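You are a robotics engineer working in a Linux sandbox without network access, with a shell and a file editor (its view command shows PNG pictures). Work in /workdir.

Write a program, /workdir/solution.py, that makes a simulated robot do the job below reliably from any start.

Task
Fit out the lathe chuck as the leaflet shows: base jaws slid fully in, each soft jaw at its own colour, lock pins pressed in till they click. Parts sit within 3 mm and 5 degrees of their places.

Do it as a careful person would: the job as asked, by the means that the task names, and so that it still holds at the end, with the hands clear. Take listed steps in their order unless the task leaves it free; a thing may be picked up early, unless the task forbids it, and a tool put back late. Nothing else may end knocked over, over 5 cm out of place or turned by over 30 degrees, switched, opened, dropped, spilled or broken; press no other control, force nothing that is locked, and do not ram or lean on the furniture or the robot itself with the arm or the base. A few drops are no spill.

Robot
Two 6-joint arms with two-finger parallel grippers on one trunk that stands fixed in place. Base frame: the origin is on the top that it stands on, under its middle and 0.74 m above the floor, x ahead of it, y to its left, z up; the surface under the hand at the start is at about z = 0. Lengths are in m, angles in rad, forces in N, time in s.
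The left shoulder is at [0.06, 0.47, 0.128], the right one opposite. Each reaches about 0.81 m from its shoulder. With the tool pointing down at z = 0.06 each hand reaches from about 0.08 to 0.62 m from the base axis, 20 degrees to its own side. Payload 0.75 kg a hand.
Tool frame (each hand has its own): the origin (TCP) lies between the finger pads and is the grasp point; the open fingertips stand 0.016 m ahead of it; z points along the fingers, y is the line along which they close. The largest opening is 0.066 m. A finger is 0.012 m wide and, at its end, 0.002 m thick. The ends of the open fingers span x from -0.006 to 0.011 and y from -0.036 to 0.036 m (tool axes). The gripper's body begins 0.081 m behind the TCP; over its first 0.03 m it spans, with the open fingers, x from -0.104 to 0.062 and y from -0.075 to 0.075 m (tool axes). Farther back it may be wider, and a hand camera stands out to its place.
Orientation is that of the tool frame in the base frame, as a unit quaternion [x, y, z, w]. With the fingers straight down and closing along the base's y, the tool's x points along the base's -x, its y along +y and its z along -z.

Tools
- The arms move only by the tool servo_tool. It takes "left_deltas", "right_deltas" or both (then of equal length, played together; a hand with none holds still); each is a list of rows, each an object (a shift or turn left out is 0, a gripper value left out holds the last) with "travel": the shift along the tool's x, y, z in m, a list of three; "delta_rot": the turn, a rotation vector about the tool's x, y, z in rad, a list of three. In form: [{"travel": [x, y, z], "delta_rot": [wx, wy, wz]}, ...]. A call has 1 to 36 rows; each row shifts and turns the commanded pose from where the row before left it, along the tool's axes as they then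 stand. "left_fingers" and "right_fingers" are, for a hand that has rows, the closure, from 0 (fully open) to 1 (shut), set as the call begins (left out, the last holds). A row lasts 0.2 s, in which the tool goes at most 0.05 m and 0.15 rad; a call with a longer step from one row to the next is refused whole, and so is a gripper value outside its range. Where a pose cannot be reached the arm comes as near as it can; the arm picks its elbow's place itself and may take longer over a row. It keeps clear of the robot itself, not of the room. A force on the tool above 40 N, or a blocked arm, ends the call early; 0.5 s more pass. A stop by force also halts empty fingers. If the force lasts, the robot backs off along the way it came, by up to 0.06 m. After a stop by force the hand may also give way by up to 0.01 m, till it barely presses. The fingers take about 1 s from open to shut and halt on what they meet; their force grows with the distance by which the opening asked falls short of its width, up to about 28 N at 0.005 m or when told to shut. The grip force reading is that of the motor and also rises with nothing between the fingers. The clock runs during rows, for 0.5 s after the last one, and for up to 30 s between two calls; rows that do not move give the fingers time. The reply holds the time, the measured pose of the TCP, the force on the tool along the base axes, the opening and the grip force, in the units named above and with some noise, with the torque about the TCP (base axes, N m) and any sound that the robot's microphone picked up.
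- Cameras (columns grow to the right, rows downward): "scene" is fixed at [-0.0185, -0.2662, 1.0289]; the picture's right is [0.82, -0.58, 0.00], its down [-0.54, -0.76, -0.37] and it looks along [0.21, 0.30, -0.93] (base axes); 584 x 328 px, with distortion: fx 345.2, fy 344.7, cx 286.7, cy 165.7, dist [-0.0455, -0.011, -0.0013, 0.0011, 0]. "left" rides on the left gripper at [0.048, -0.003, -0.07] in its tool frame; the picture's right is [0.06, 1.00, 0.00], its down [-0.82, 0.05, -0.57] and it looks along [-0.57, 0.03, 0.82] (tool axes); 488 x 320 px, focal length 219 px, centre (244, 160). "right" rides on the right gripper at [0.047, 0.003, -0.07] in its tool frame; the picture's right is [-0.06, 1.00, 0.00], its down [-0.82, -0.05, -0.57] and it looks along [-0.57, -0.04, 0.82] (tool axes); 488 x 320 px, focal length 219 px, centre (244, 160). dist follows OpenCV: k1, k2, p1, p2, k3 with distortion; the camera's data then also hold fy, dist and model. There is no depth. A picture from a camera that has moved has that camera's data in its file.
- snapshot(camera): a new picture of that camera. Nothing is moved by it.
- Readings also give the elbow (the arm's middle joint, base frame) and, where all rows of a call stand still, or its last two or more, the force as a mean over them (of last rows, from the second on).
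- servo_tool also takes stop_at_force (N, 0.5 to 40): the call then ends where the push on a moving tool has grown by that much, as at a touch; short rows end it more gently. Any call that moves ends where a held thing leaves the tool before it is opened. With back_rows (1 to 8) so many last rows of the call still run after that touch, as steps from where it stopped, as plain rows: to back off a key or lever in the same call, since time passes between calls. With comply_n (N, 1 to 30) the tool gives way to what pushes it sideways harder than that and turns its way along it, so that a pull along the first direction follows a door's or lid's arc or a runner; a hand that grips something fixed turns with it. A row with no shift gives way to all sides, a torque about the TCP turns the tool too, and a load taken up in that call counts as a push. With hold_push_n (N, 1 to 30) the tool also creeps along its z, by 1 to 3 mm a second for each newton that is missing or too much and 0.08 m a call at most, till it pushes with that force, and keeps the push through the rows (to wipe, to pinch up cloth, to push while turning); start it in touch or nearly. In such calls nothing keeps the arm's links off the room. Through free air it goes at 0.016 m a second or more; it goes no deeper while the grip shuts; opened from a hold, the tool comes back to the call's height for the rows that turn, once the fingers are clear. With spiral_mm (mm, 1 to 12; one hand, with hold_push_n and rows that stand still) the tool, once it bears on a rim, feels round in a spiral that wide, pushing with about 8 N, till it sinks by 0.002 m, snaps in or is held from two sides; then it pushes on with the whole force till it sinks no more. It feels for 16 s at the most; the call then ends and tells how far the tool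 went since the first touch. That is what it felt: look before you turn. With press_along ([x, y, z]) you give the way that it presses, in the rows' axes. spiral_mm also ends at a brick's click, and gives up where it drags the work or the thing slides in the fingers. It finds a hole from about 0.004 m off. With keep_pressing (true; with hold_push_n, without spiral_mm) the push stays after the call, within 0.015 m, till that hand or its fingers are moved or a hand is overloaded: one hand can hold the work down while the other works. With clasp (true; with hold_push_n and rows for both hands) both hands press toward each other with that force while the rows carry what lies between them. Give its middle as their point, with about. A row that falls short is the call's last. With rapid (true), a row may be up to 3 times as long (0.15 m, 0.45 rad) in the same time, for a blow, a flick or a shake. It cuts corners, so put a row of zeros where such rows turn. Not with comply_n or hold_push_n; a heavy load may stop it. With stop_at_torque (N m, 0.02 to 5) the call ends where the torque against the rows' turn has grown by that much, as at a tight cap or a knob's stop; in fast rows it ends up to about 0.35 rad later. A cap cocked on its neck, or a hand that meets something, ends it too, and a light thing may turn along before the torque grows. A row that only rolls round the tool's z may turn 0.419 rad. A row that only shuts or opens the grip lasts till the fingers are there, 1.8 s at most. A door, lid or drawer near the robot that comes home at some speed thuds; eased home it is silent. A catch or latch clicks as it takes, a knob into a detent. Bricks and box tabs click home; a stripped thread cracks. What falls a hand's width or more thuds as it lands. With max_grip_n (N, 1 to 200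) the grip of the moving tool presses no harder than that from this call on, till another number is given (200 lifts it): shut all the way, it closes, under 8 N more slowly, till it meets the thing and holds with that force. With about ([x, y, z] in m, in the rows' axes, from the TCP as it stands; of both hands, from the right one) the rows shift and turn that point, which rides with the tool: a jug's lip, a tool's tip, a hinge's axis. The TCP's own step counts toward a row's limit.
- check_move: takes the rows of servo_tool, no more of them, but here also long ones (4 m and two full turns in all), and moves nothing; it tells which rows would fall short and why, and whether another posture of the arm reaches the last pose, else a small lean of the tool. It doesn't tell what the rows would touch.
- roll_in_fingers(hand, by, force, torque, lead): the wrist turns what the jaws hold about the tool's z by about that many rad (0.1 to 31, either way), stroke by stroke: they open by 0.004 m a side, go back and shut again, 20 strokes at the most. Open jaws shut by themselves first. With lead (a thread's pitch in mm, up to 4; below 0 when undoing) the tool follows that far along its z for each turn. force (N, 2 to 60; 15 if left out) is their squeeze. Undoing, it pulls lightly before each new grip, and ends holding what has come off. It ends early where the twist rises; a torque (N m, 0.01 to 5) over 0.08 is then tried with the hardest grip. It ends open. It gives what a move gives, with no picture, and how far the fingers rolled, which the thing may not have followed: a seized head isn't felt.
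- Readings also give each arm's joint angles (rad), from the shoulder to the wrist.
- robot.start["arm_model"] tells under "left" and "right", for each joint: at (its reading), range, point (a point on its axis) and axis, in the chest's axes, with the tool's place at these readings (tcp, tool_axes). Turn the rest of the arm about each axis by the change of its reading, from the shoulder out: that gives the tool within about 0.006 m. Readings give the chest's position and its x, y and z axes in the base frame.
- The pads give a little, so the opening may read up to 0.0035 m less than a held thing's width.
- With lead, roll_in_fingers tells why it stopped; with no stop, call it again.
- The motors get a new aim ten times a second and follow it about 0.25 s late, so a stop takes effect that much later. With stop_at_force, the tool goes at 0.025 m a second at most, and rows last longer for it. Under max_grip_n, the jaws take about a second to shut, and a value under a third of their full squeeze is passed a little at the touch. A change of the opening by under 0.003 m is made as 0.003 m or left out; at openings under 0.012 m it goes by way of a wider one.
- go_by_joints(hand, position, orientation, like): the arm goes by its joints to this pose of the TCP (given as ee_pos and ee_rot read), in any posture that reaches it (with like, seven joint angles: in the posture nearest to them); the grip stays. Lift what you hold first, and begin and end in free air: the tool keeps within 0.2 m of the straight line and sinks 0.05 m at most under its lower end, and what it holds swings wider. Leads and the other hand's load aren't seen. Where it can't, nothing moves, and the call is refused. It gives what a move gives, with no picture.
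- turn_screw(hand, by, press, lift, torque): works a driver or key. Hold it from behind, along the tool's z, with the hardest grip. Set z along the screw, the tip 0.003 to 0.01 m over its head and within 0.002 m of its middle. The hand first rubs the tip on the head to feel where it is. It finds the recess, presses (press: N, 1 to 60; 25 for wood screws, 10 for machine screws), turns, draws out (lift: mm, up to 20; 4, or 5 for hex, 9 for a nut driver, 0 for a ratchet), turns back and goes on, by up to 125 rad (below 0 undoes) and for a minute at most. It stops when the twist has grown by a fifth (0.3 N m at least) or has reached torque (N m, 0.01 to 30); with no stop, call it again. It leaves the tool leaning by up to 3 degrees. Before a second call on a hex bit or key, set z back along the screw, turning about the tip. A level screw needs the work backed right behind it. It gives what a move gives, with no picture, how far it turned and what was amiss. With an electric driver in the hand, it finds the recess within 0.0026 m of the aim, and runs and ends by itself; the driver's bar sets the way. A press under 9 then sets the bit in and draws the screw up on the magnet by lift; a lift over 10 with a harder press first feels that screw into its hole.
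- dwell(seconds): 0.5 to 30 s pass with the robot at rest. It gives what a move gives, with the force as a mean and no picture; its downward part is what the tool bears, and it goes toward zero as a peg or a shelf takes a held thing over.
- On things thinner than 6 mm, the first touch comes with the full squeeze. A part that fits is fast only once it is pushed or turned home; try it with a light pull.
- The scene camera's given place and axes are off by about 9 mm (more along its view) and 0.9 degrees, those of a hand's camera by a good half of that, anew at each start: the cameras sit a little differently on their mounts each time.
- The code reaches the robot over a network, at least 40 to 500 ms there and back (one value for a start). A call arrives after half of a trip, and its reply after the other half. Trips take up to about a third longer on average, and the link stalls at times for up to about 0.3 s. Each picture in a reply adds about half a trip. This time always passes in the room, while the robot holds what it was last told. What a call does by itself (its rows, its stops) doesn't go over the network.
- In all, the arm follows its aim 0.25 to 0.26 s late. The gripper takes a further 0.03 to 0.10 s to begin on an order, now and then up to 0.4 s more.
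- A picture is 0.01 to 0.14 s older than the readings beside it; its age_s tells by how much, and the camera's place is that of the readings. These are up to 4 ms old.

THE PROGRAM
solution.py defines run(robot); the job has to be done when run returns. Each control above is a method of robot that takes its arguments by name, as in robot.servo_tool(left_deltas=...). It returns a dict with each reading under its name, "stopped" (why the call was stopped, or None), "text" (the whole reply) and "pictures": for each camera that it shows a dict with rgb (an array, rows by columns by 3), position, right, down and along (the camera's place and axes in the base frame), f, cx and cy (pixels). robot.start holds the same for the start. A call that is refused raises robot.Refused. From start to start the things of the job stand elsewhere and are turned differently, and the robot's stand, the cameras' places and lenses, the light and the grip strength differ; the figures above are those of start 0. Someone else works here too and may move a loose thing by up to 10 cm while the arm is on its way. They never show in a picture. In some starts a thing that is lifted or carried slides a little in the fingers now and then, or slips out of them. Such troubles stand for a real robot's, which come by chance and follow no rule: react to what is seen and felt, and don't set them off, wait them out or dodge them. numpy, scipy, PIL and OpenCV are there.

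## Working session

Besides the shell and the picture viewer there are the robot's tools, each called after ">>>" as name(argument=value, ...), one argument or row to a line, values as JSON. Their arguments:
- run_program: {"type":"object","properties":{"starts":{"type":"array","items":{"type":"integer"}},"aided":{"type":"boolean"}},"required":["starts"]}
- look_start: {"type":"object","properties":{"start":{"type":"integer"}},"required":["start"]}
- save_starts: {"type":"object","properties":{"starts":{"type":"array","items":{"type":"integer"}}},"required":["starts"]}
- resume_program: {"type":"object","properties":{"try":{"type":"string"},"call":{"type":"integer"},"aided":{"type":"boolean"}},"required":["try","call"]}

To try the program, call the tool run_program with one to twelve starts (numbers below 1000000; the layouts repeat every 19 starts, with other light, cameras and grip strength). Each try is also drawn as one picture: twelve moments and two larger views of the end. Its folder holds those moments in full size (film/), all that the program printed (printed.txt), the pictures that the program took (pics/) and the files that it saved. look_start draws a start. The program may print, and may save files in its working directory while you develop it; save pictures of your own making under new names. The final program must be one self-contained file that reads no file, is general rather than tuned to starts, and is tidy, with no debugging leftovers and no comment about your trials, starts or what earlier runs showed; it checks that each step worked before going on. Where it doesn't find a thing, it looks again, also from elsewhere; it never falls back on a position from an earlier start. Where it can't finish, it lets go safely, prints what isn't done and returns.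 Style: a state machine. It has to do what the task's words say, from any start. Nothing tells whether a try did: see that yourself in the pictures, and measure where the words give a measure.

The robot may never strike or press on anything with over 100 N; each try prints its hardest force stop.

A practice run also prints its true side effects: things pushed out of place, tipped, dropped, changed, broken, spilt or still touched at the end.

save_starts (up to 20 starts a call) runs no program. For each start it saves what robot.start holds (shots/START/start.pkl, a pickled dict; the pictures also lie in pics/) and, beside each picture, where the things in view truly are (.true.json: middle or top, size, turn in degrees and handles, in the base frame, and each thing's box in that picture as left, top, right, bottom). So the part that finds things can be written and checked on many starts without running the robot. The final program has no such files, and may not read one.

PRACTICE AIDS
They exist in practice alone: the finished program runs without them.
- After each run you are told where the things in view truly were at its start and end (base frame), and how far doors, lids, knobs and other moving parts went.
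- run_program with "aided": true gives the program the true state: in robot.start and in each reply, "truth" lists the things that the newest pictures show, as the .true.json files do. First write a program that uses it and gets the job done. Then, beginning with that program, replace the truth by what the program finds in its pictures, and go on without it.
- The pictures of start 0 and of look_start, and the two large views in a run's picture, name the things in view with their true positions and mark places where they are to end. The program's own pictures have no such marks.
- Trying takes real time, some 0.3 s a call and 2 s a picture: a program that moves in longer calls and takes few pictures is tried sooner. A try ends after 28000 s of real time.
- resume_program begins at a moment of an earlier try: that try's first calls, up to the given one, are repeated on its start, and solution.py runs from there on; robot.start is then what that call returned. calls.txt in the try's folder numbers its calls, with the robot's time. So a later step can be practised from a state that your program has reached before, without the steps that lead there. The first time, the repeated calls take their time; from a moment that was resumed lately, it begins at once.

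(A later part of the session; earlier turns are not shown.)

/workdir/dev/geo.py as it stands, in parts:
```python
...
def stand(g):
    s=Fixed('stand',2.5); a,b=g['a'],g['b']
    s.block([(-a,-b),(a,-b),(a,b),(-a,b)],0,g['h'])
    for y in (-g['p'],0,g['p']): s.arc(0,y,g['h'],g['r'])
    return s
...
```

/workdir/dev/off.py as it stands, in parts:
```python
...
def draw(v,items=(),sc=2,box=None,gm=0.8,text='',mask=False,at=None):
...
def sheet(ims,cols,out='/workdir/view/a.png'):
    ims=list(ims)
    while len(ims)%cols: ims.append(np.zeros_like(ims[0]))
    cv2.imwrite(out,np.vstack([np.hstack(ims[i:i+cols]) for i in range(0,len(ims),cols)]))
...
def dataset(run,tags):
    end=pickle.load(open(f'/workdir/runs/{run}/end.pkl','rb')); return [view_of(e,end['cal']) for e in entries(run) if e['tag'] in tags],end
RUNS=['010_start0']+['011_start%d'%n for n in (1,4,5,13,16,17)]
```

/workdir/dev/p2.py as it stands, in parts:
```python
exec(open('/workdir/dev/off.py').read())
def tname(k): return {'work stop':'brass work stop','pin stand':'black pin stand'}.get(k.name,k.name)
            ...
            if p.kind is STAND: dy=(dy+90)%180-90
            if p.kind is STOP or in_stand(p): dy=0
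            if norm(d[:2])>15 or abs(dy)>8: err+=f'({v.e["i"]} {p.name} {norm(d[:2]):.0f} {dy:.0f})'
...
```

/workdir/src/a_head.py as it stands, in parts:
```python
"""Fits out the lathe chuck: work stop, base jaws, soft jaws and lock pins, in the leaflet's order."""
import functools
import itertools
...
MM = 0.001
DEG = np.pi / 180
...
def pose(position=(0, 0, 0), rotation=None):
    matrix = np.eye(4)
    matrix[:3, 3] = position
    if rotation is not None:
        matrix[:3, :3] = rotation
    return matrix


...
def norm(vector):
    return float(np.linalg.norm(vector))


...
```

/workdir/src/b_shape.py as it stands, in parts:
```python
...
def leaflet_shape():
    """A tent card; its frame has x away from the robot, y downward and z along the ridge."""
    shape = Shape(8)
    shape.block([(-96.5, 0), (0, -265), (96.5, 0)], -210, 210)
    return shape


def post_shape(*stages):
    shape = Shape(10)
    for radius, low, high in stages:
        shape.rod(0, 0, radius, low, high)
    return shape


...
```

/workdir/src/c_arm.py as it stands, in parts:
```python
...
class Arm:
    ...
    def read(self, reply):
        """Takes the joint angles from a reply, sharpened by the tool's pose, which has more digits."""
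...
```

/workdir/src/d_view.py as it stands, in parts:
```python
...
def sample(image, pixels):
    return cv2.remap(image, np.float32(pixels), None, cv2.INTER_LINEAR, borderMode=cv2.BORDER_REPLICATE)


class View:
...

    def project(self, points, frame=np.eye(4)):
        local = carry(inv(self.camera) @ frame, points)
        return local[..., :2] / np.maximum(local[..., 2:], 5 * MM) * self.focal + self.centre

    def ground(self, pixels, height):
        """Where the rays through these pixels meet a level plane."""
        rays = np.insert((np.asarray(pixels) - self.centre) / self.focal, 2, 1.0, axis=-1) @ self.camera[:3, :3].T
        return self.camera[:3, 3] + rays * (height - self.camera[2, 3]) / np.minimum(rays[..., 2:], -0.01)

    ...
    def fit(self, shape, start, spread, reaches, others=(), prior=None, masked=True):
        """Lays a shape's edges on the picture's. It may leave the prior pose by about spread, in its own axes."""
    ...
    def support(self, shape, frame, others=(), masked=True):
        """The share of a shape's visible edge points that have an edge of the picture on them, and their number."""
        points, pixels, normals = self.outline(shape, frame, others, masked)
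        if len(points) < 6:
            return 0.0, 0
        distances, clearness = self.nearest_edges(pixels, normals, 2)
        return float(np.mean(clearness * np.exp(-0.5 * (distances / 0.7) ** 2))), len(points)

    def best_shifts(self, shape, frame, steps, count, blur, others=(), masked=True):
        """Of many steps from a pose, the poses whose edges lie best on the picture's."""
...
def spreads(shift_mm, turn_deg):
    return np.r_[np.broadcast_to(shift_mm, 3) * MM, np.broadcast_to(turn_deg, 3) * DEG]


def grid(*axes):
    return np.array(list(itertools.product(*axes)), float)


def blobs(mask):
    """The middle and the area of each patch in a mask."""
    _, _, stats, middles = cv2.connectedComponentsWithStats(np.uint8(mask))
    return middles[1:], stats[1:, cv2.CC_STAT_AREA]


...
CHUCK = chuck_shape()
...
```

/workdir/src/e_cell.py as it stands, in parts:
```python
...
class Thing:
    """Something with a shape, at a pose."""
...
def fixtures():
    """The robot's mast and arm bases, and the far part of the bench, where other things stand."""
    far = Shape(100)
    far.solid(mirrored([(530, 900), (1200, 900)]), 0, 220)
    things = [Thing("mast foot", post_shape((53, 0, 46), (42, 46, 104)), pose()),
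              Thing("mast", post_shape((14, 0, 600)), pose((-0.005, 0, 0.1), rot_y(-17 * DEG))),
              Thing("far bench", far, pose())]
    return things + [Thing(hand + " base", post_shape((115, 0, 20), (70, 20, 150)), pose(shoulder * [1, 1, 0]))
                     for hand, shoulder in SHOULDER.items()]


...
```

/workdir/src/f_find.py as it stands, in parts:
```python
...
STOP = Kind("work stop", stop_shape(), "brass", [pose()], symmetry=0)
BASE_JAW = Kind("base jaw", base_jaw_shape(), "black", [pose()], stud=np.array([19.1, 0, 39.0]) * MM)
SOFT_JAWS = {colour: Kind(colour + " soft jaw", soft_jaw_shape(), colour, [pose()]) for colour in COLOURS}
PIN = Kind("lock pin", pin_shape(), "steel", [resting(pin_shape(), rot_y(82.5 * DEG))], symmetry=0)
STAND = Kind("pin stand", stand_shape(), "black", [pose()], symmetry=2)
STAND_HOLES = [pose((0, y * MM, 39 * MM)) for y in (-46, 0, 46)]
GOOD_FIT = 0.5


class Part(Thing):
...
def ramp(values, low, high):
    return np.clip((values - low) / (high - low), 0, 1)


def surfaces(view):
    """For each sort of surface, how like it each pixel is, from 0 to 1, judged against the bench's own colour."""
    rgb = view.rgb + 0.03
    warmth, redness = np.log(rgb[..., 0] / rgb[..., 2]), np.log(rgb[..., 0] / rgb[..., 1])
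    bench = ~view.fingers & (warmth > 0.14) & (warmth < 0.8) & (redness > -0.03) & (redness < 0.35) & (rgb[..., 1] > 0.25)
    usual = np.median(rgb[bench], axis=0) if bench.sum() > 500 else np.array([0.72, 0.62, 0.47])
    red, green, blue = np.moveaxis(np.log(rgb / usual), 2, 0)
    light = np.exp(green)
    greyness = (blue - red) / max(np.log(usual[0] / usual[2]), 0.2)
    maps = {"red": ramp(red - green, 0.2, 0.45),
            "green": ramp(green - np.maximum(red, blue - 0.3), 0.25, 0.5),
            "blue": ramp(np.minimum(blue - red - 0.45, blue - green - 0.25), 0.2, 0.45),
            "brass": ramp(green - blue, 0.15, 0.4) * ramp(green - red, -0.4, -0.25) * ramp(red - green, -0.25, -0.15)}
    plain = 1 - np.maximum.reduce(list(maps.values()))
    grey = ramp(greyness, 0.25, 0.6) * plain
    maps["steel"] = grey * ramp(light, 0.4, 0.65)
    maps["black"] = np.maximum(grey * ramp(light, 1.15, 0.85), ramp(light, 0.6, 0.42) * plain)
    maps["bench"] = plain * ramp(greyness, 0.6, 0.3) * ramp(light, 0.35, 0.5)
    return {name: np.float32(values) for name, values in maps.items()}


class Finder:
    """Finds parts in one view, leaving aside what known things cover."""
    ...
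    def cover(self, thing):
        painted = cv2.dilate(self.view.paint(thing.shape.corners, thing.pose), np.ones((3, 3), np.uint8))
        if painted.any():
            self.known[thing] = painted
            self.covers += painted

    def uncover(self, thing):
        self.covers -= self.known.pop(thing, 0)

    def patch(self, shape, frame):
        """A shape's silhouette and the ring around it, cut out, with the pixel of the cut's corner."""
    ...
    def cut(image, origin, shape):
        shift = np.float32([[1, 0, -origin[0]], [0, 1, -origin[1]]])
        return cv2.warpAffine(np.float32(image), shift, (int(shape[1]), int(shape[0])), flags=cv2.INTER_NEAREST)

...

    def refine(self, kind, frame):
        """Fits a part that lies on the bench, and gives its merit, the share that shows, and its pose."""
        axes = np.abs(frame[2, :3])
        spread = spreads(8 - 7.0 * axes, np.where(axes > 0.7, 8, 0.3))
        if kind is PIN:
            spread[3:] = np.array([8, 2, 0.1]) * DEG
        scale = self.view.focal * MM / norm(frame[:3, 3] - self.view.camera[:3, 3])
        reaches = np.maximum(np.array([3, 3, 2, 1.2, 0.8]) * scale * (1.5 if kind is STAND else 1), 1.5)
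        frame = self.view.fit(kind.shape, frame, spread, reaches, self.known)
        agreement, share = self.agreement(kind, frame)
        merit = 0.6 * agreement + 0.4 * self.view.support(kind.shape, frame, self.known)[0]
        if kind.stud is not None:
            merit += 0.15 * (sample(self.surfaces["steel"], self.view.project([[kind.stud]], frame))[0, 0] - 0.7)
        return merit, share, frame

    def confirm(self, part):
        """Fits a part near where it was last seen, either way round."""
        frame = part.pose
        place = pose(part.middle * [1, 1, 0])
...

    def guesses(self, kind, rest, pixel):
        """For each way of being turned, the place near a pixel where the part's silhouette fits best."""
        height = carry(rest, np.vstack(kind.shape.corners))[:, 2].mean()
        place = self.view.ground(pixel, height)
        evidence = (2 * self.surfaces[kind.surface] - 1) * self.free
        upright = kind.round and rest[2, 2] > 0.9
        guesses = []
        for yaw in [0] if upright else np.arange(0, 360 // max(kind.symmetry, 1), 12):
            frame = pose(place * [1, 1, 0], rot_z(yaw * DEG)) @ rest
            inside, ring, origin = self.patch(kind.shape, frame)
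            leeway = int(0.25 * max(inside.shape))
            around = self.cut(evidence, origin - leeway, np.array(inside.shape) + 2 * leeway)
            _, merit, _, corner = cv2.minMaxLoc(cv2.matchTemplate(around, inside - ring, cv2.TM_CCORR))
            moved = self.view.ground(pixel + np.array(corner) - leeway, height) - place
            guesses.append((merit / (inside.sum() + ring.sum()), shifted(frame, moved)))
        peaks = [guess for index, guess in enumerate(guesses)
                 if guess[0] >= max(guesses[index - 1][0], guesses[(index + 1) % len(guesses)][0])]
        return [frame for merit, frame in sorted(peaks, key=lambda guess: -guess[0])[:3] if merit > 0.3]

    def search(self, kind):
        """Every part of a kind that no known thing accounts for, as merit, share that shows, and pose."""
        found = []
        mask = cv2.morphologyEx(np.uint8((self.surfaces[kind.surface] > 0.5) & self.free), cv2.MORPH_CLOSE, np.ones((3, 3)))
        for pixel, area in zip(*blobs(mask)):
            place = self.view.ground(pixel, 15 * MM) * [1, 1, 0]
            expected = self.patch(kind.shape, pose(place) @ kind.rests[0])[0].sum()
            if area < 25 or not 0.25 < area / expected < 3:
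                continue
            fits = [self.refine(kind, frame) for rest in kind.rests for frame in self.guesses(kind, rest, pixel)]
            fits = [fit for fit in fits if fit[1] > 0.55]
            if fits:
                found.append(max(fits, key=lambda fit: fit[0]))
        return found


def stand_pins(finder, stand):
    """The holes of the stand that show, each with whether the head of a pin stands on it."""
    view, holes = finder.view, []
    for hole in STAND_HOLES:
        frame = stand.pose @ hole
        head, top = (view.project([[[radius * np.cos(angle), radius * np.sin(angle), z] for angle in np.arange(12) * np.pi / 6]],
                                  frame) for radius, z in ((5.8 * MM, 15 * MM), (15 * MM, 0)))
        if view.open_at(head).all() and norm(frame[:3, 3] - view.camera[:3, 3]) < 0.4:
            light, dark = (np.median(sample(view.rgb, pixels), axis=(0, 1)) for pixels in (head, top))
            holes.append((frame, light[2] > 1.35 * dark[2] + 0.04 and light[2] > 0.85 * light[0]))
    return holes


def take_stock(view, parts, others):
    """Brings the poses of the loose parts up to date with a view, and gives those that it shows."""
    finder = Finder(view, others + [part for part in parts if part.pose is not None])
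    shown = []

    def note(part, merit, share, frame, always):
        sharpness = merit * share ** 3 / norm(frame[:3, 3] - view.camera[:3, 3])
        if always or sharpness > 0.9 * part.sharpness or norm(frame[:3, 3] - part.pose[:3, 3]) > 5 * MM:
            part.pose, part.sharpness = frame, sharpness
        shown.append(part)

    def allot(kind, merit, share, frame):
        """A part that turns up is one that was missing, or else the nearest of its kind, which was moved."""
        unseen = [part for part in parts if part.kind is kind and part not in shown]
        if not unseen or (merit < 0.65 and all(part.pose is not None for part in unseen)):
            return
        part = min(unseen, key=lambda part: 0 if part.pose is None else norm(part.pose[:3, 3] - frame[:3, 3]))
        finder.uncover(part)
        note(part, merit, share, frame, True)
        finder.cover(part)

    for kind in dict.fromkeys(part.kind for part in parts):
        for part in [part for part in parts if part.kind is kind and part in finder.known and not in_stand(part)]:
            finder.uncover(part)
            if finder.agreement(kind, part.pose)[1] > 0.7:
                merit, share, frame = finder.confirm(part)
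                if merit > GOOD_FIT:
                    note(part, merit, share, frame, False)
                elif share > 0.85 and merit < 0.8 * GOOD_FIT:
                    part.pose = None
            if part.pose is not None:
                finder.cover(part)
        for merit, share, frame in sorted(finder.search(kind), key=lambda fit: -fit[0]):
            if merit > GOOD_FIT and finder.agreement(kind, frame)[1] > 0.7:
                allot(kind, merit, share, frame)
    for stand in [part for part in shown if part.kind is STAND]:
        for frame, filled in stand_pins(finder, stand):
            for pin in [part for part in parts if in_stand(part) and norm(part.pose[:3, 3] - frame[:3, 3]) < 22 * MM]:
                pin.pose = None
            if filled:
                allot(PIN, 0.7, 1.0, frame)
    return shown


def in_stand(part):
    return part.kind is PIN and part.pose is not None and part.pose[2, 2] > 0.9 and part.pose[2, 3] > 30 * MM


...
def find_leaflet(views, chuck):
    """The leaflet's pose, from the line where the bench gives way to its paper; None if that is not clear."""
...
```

View /workdir/view/a.png

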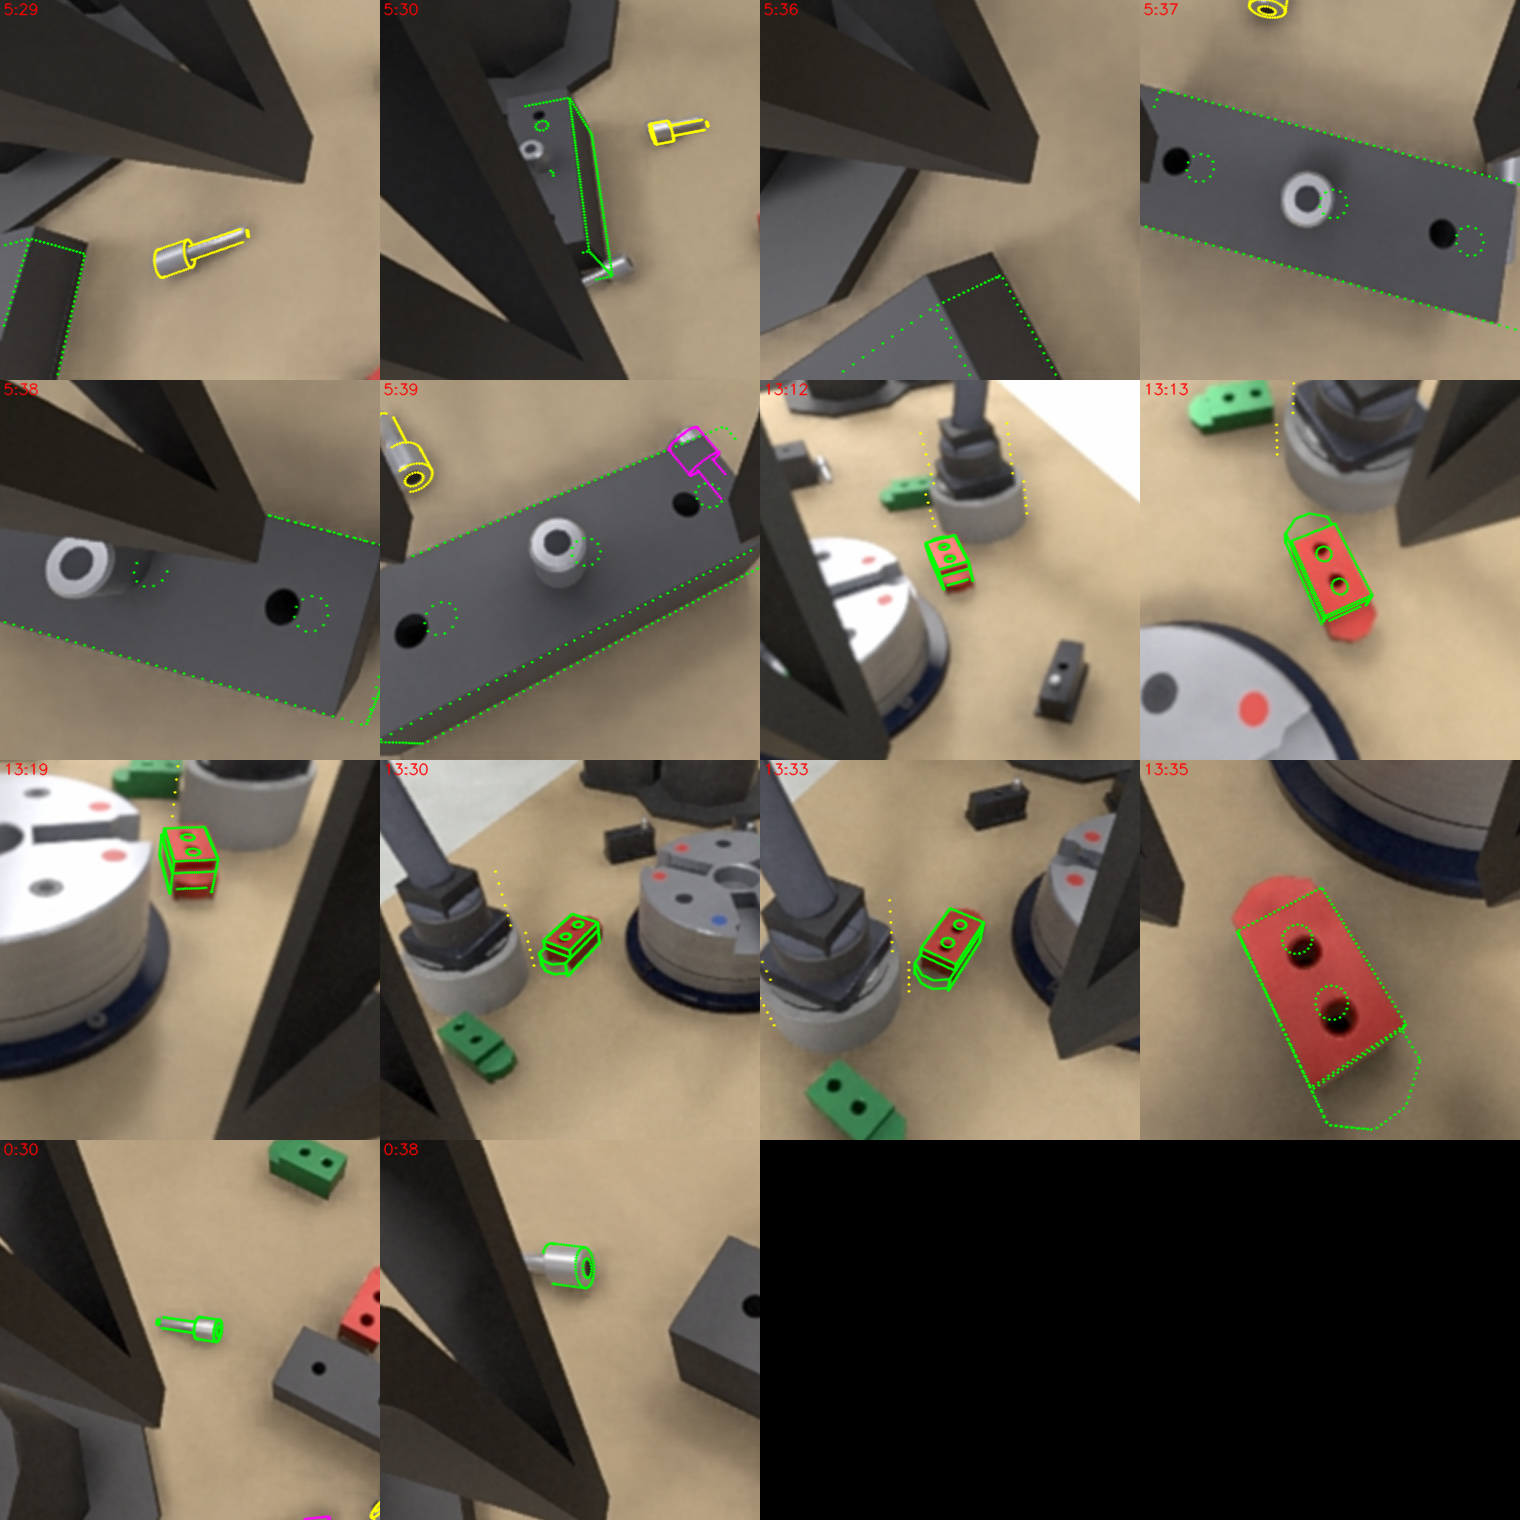

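```bash
cd /workdir; python3 - <<'E'
s=open('src/f_find.py').read()
a=s.index('    def refine('); b=s.index('    def guesses(')
s=s[:a]+'''    def refine(self, kind, frame):
        """Fits a part that lies on the bench, and gives its merit, the share that shows, and its pose."""
        scale = self.view.focal * MM / norm(frame[:3, 3] - self.view.camera[:3, 3])
        span = np.linspace(-1, 1, 9) * (12 if kind is STAND else 5) * MM
        steps = grid(span, span, [0], [0], [0], np.linspace(-6, 6, 5) * DEG).reshape(-1, 2, 3) @ frame[:3, :3]
        frame, = self.view.best_shifts(kind.shape, frame, steps.reshape(-1, 6), 1, max(1.0, scale), self.known)
        axes = np.abs(frame[2, :3])
        spread = spreads(8 - 7.0 * axes, np.where(axes > 0.7, 8, 0.3))
        if kind is PIN:
            spread[3:] = np.array([8, 2, 0.1]) * DEG
        frame = self.view.fit(kind.shape, frame, spread, np.maximum(np.array([2.5, 2, 1.2, 0.8]) * scale, 1.5), self.known)
        agreement, share = self.agreement(kind, frame)
        merit = 0.6 * agreement + 0.4 * self.view.support(kind.shape, frame, self.known)[0]
        if kind.stud is not None:
            merit += 0.15 * (sample(self.surfaces["steel"], self.view.project([[kind.stud]], frame))[0, 0] - 0.7)
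        return Sighting(merit, share, frame)

'''+s[b:]
a=s.index('    def search('); b=s.index('def stand_pins')
s=s[:a]+'''    def seeds(self, kind):
        """The middles of the patches that could be a part of this kind."""
        mask = cv2.morphologyEx(np.uint8((self.surfaces[kind.surface] > 0.5) & self.free), cv2.MORPH_CLOSE, np.ones((3, 3)))
        for pixel, area in zip(*blobs(mask)):
            if area > 25:
                place = self.view.ground(pixel, 15 * MM) * [1, 1, 0]
                if 0.25 < area / self.patch(kind.shape, pose(place) @ kind.rests[0])[0].sum() < 3:
                    yield pixel

    def search(self, kind, expected):
        """Every part of a kind that shows, best first; the expected poses are tried along with the rest."""
        starts = [frame for frame in expected if self.agreement(kind, frame)[1] > 0.5]
        starts += [frame for pixel in self.seeds(kind) for rest in kind.rests for frame in self.guesses(kind, rest, pixel)]
        found = []
        for sighting in sorted((self.refine(kind, frame) for frame in starts), key=lambda sighting: -sighting.merit):
            if sighting.merit > GOOD_FIT and self.agreement(kind, sighting.pose)[1] > 0.7:
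                found.append(sighting)
                self.cover(Thing(kind.name, kind.shape, sighting.pose))
        return found


'''+s[b:]
a=s.index('def take_stock'); b=s.index('def in_stand')
s=s[:a]+'''def take_stock(view, parts, others):
    """Brings the poses of the loose parts up to date with a view, and gives those that it shows."""
    finder = Finder(view, others + [part for part in parts if part.pose is not None])
    shown = []
    for kind in dict.fromkeys(part.kind for part in parts):
        unseen = [part for part in parts if part.kind is kind]
        lying = [part for part in unseen if part.pose is not None and not in_stand(part)]
        for part in lying:
            finder.uncover(part)
        views_of = {part: finder.agreement(kind, part.pose) for part in lying}
        due = [part for part, (agreement, share) in views_of.items() if share > 0.85 and agreement < 0.4]
        sightings = finder.search(kind, [part.pose for part in lying])
        if kind is PIN:
            for frame, filled in [hole for stand in shown if stand.kind is STAND for hole in stand_pins(finder, stand)]:
                due += [pin for pin in unseen if in_stand(pin) and norm(pin.pose[:3, 3] - frame[:3, 3]) < 22 * MM]
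                sightings += [Sighting(0.7, 1.0, frame)] * int(filled)

        def distance(part, sighting):
            return np.inf if part.pose is None else norm(part.pose[:3, 3] - sighting.pose[:3, 3])

        for sighting in sorted(sightings, key=lambda sighting: min(distance(part, sighting) for part in unseen)):
            if not unseen:
                break
            part = min(unseen, key=lambda part: distance(part, sighting))
            sharpness = sighting.merit * sighting.share ** 4 / norm(sighting.pose[:3, 3] - view.camera[:3, 3])
            if distance(part, sighting) > 30 * MM:
                missing = [part for part in unseen if part.pose is None or part in due]
                if not missing and sighting.merit < 0.68:
                    continue
                part = min(missing or unseen, key=lambda part: distance(part, sighting))
                part.sharpness = 0.0
            if sharpness > 0.9 * part.sharpness or (sighting.share > 0.95 and distance(part, sighting) > 6 * MM):
                part.pose, part.sharpness = sighting.pose, sharpness
            unseen.remove(part)
            shown.append(part)
        for part in unseen:
            if part in due:
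                part.pose = None
            elif part in lying:
                finder.cover(part)
    return shown


'''+s[b:]
s=s.replace("GOOD_FIT = 0.5\n","GOOD_FIT = 0.5\nSighting = collections.namedtuple(\"Sighting\", \"merit share pose\")\n")
open('src/f_find.py','w').write(s)
s=open('src/e_cell.py').read()
s=s.replace('post_shape((115, 0, 20), (70, 20, 150))','post_shape((106, 0, 12), (68, 12, 150))')
open('src/e_cell.py','w').write(s)
E
sed -i 's/^import functools/import collections\nimport functools/' src/a_head.py
sed -i 's/if p.kind is STOP or in_stand(p): dy=0/if p.kind in (STOP,PIN): dy=0/' dev/p2.py; python3 dev/p2.py | grep -v leaflet
```

```text
     4 4 4 5 5 5 5 5 5 5 5 8 8 9 9 11 11 11 11 11 11 11 11 11 11 11 11
     3 3 3 3 4 4 4 4 4 4 11 11 11 11 11 11 11 11 11 11 11 11 11 11 11
     3 4 4 5 6 6 6 6 6 6 6 6 8 10 10 10 10 10 11 10(lost lock pin) 10 10 10 11 11 11 11 13
     4 4 4 5 5 5 5 7(16 lock pin 24 0) 7 7 7 11 11 11 11 10(lost lock pin) 9(lost lock pin) 10 10 10 10 10 10 11 11 10
     5 5 6 8 8 8 8 8 8 8 8 10 11 11 11 11 10(lost lock pin) 10 10 10 10 11 11 10(lost lock pin) 11 11 11
     4 4 4 5 5 6 6 6 6 6 6 10 10 10 11 11 11 11 11(33 lock pin 16 0) 11 11 11 11 11 10
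     1 5 5 6 6 6 6 7 7 8 9 9 10 10 10 10 11 11 11 11 11 11 11 11 10
```

```bash
cd /workdir; python3 - <<'E'
s=open('src/f_find.py').read()
s=s.replace('''        views_of = {part: finder.agreement(kind, part.pose) for part in lying}
        due = [part for part, (agreement, share) in views_of.items() if share > 0.85 and agreement < 0.4]
''','''        due = [part for part in lying if finder.bare(part)]
''')
s=s.replace('''    def refine(self, kind, frame):''','''    def bare(self, thing):
        """Whether the bench shows where a thing was."""
        inside, _, origin = self.patch(thing.shape, thing.pose)
        return (inside * self.cut(self.surfaces["bench"] * self.free, origin, inside.shape)).sum() > 0.8 * inside.sum()

    def refine(self, kind, frame):''')
open('src/f_find.py','w').write(s)
E
cat > dev/t.py <<'E'
exec(open('/workdir/dev/off.py').read())
R=[];ims=[]
for r in RUNS:
    V,end=dataset(r,('survey','close')); lf=find_leaflet([v for v in V if v.e['tag']=='survey'],end['chuck'])
    fx=fixtures(); known=fx[:2]+fx[3:]+[Thing('chuck',CHUCK,end['chuck']),Thing('l',leaflet_shape(),lf)]
    parts=[Part(k) for k in [STAND,STOP,*SOFT_JAWS.values()]+[BASE_JAW]*3+[PIN]*3]
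    V=[v for v in V if v.arm.hand=='right']
    for v in V: take_stock(v,parts,known)
    rr=[]
    for v in V:
        F=Finder(v,known+[p for p in parts if p.pose is not None and p.kind is not PIN])
        for p in parts[-3:]:
            if p.pose is None or in_stand(p) or F.agreement(PIN,p.pose)[1]<0.9: continue
            s=F.refine(PIN,p.pose); i,ring,o=F.patch(PIN.shape,s.pose); like=F.cut(F.surfaces['steel'],o,i.shape); be=F.cut(F.surfaces['bench'],o,i.shape)
            rr.append((s.merit,(i*like).sum()/i.sum(),(ring*be).sum()/ring.sum(),v.support(PIN.shape,s.pose)[0]))
            if v.e['tag']=='close' and norm(p.middle-v.camera[:3,3])<0.18 and len(ims)<16: ims.append(draw(v,[(PIN.shape,s.pose)],3,box=240,gm=1))
    print(r,np.mean(rr,0),np.min(rr,0))
sheet(ims,8)
E
python3 dev/t.py
```

```text
010_start0 [0.6  0.64 0.86 0.65] [0.38 0.4  0.62 0.49]
011_start1 [0.55 0.75 0.7  0.49] [0.37 0.44 0.31 0.37]
011_start4 [0.52 0.65 0.73 0.53] [0.36 0.37 0.52 0.37]
011_start5 [0.53 0.64 0.72 0.61] [0.36 0.43 0.6  0.46]
011_start13 [0.52 0.63 0.8  0.53] [0.35 0.48 0.58 0.44]
011_start16 [0.59 0.7  0.79 0.64] [0.42 0.44 0.57 0.52]
011_start17 [0.49 0.6  0.73 0.51] [0.32 0.29 0.51 0.37]
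```

View /workdir/view/a.png

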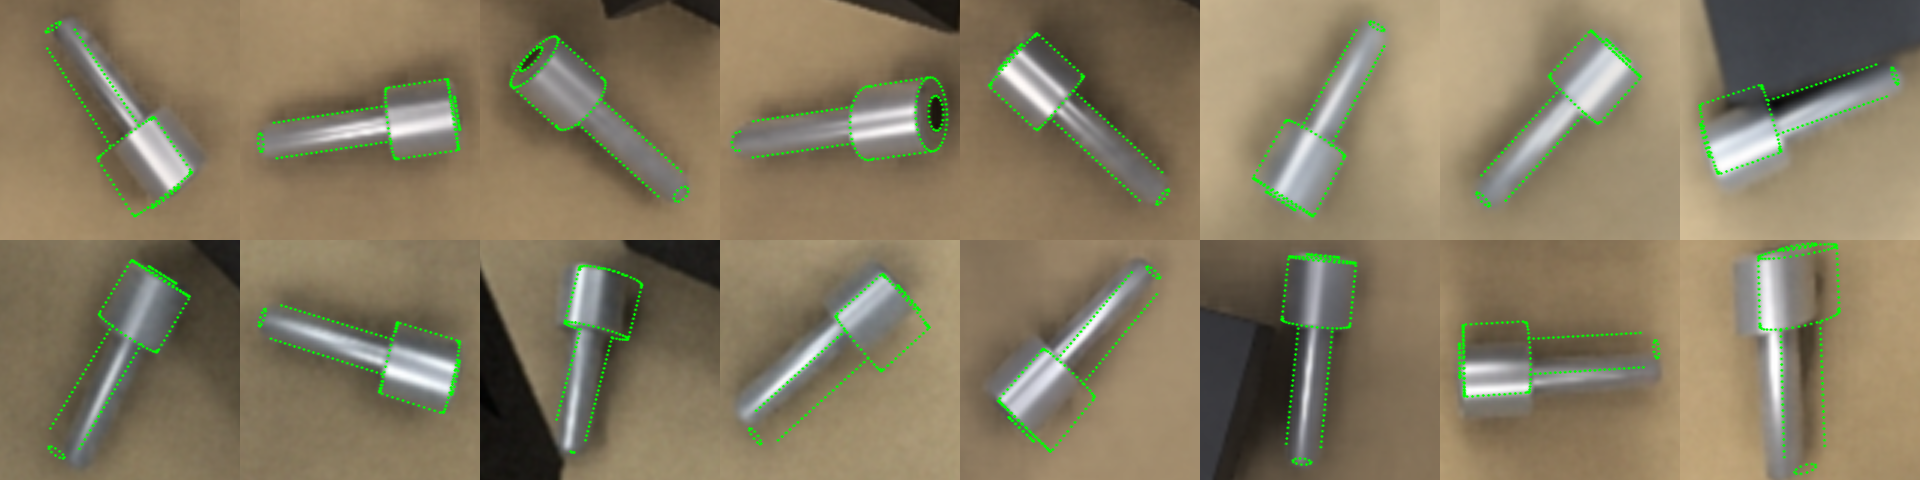

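```bash
cd /workdir; python3 - <<'E'
s=open('src/d_view.py').read()
s=s.replace('''    def project(self, points''','''    def toned(self, tones):
        """The same view, with its edges sought in another image."""
        other = copy.copy(self)
        other.tones = tones
        return other

    def project(self, points''')
open('src/d_view.py','w').write(s)
s=open('src/f_find.py').read()
s=s.replace('''        scale = self.view.focal * MM / norm(frame[:3, 3] - self.view.camera[:3, 3])
''','''        view = self.view.toned(self.surfaces["unshiny"]) if kind is PIN else self.view
        scale = view.focal * MM / norm(frame[:3, 3] - view.camera[:3, 3])
''')
s=s.replace("frame, = self.view.best_shifts","frame, = view.best_shifts").replace("frame = self.view.fit(kind.shape, frame, spread","frame = view.fit(kind.shape, frame, spread").replace("0.4 * self.view.support","0.4 * view.support")
s=s.replace('''    return {name: np.float32(values)''','''    maps["unshiny"] = np.dstack([0.35 * ramp(greyness, 0.05, 0.85), 0.3 * np.sqrt(np.minimum(light, 0.5)), 0.1 * np.sqrt(light)])
    return {name: np.float32(values)''')
open('src/f_find.py','w').write(s)
E
sed -i 's/^import functools/import copy\nimport functools/' src/a_head.py
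sed -i "s/v.support(PIN.shape,s.pose)/v.toned(F.surfaces['unshiny']).support(PIN.shape,s.pose)/" dev/t.py; python3 dev/t.py;  python3 dev/p2.py | grep -v leaflet
```

```text
010_start0 [0.7  0.73 0.97 0.68] [0.52 0.51 0.9  0.49]
011_start1 [0.73 0.87 0.87 0.64] [0.58 0.65 0.59 0.53]
011_start4 [0.73 0.83 0.9  0.66] [0.61 0.71 0.77 0.51]
011_start5 [0.72 0.81 0.9  0.69] [0.61 0.68 0.7  0.53]
011_start13 [0.72 0.79 0.97 0.66] [0.57 0.52 0.92 0.56]
011_start16 [0.75 0.83 0.94 0.71] [0.59 0.66 0.8  0.55]
011_start17 [0.68 0.76 0.92 0.63] [0.59 0.67 0.75 0.48]
     4 4 4 5 5 5 5 5 5 5 5 8 9 9 9 11 11 11 11 11 11 11 11 11 11 11 13
     3 3 3 3 4 4 4 4 4 4 11 11 11 11 11 11 11 11 11 11 11 11 11 11 10
     3 4 4 5 6 6 6 6 6 6 6 6 10 11 11 11 11 11 11 11 11 11 11 11 11 11 11 14
     4 4 4 5 5 5 5 7 7 7 7 11 11 11 11 11 11 11 11 11 11 11 11 11 11 13
     5 5 6 9 9 9 9 9 9 9 9 11 11 11 11 11 11 11 11 11 11 11 11 11 11 11 15
     4 4 4 5 5 6 6 6 6 6 6 10 10 11 11 11 11 11 11(33 lock pin 16 0) 11 11 11 11 11 14
     1 5 5 6 6 6 6 7 7 8 11 11 11 11 11 11 11 11 11 11 11 11 11 11 11
```

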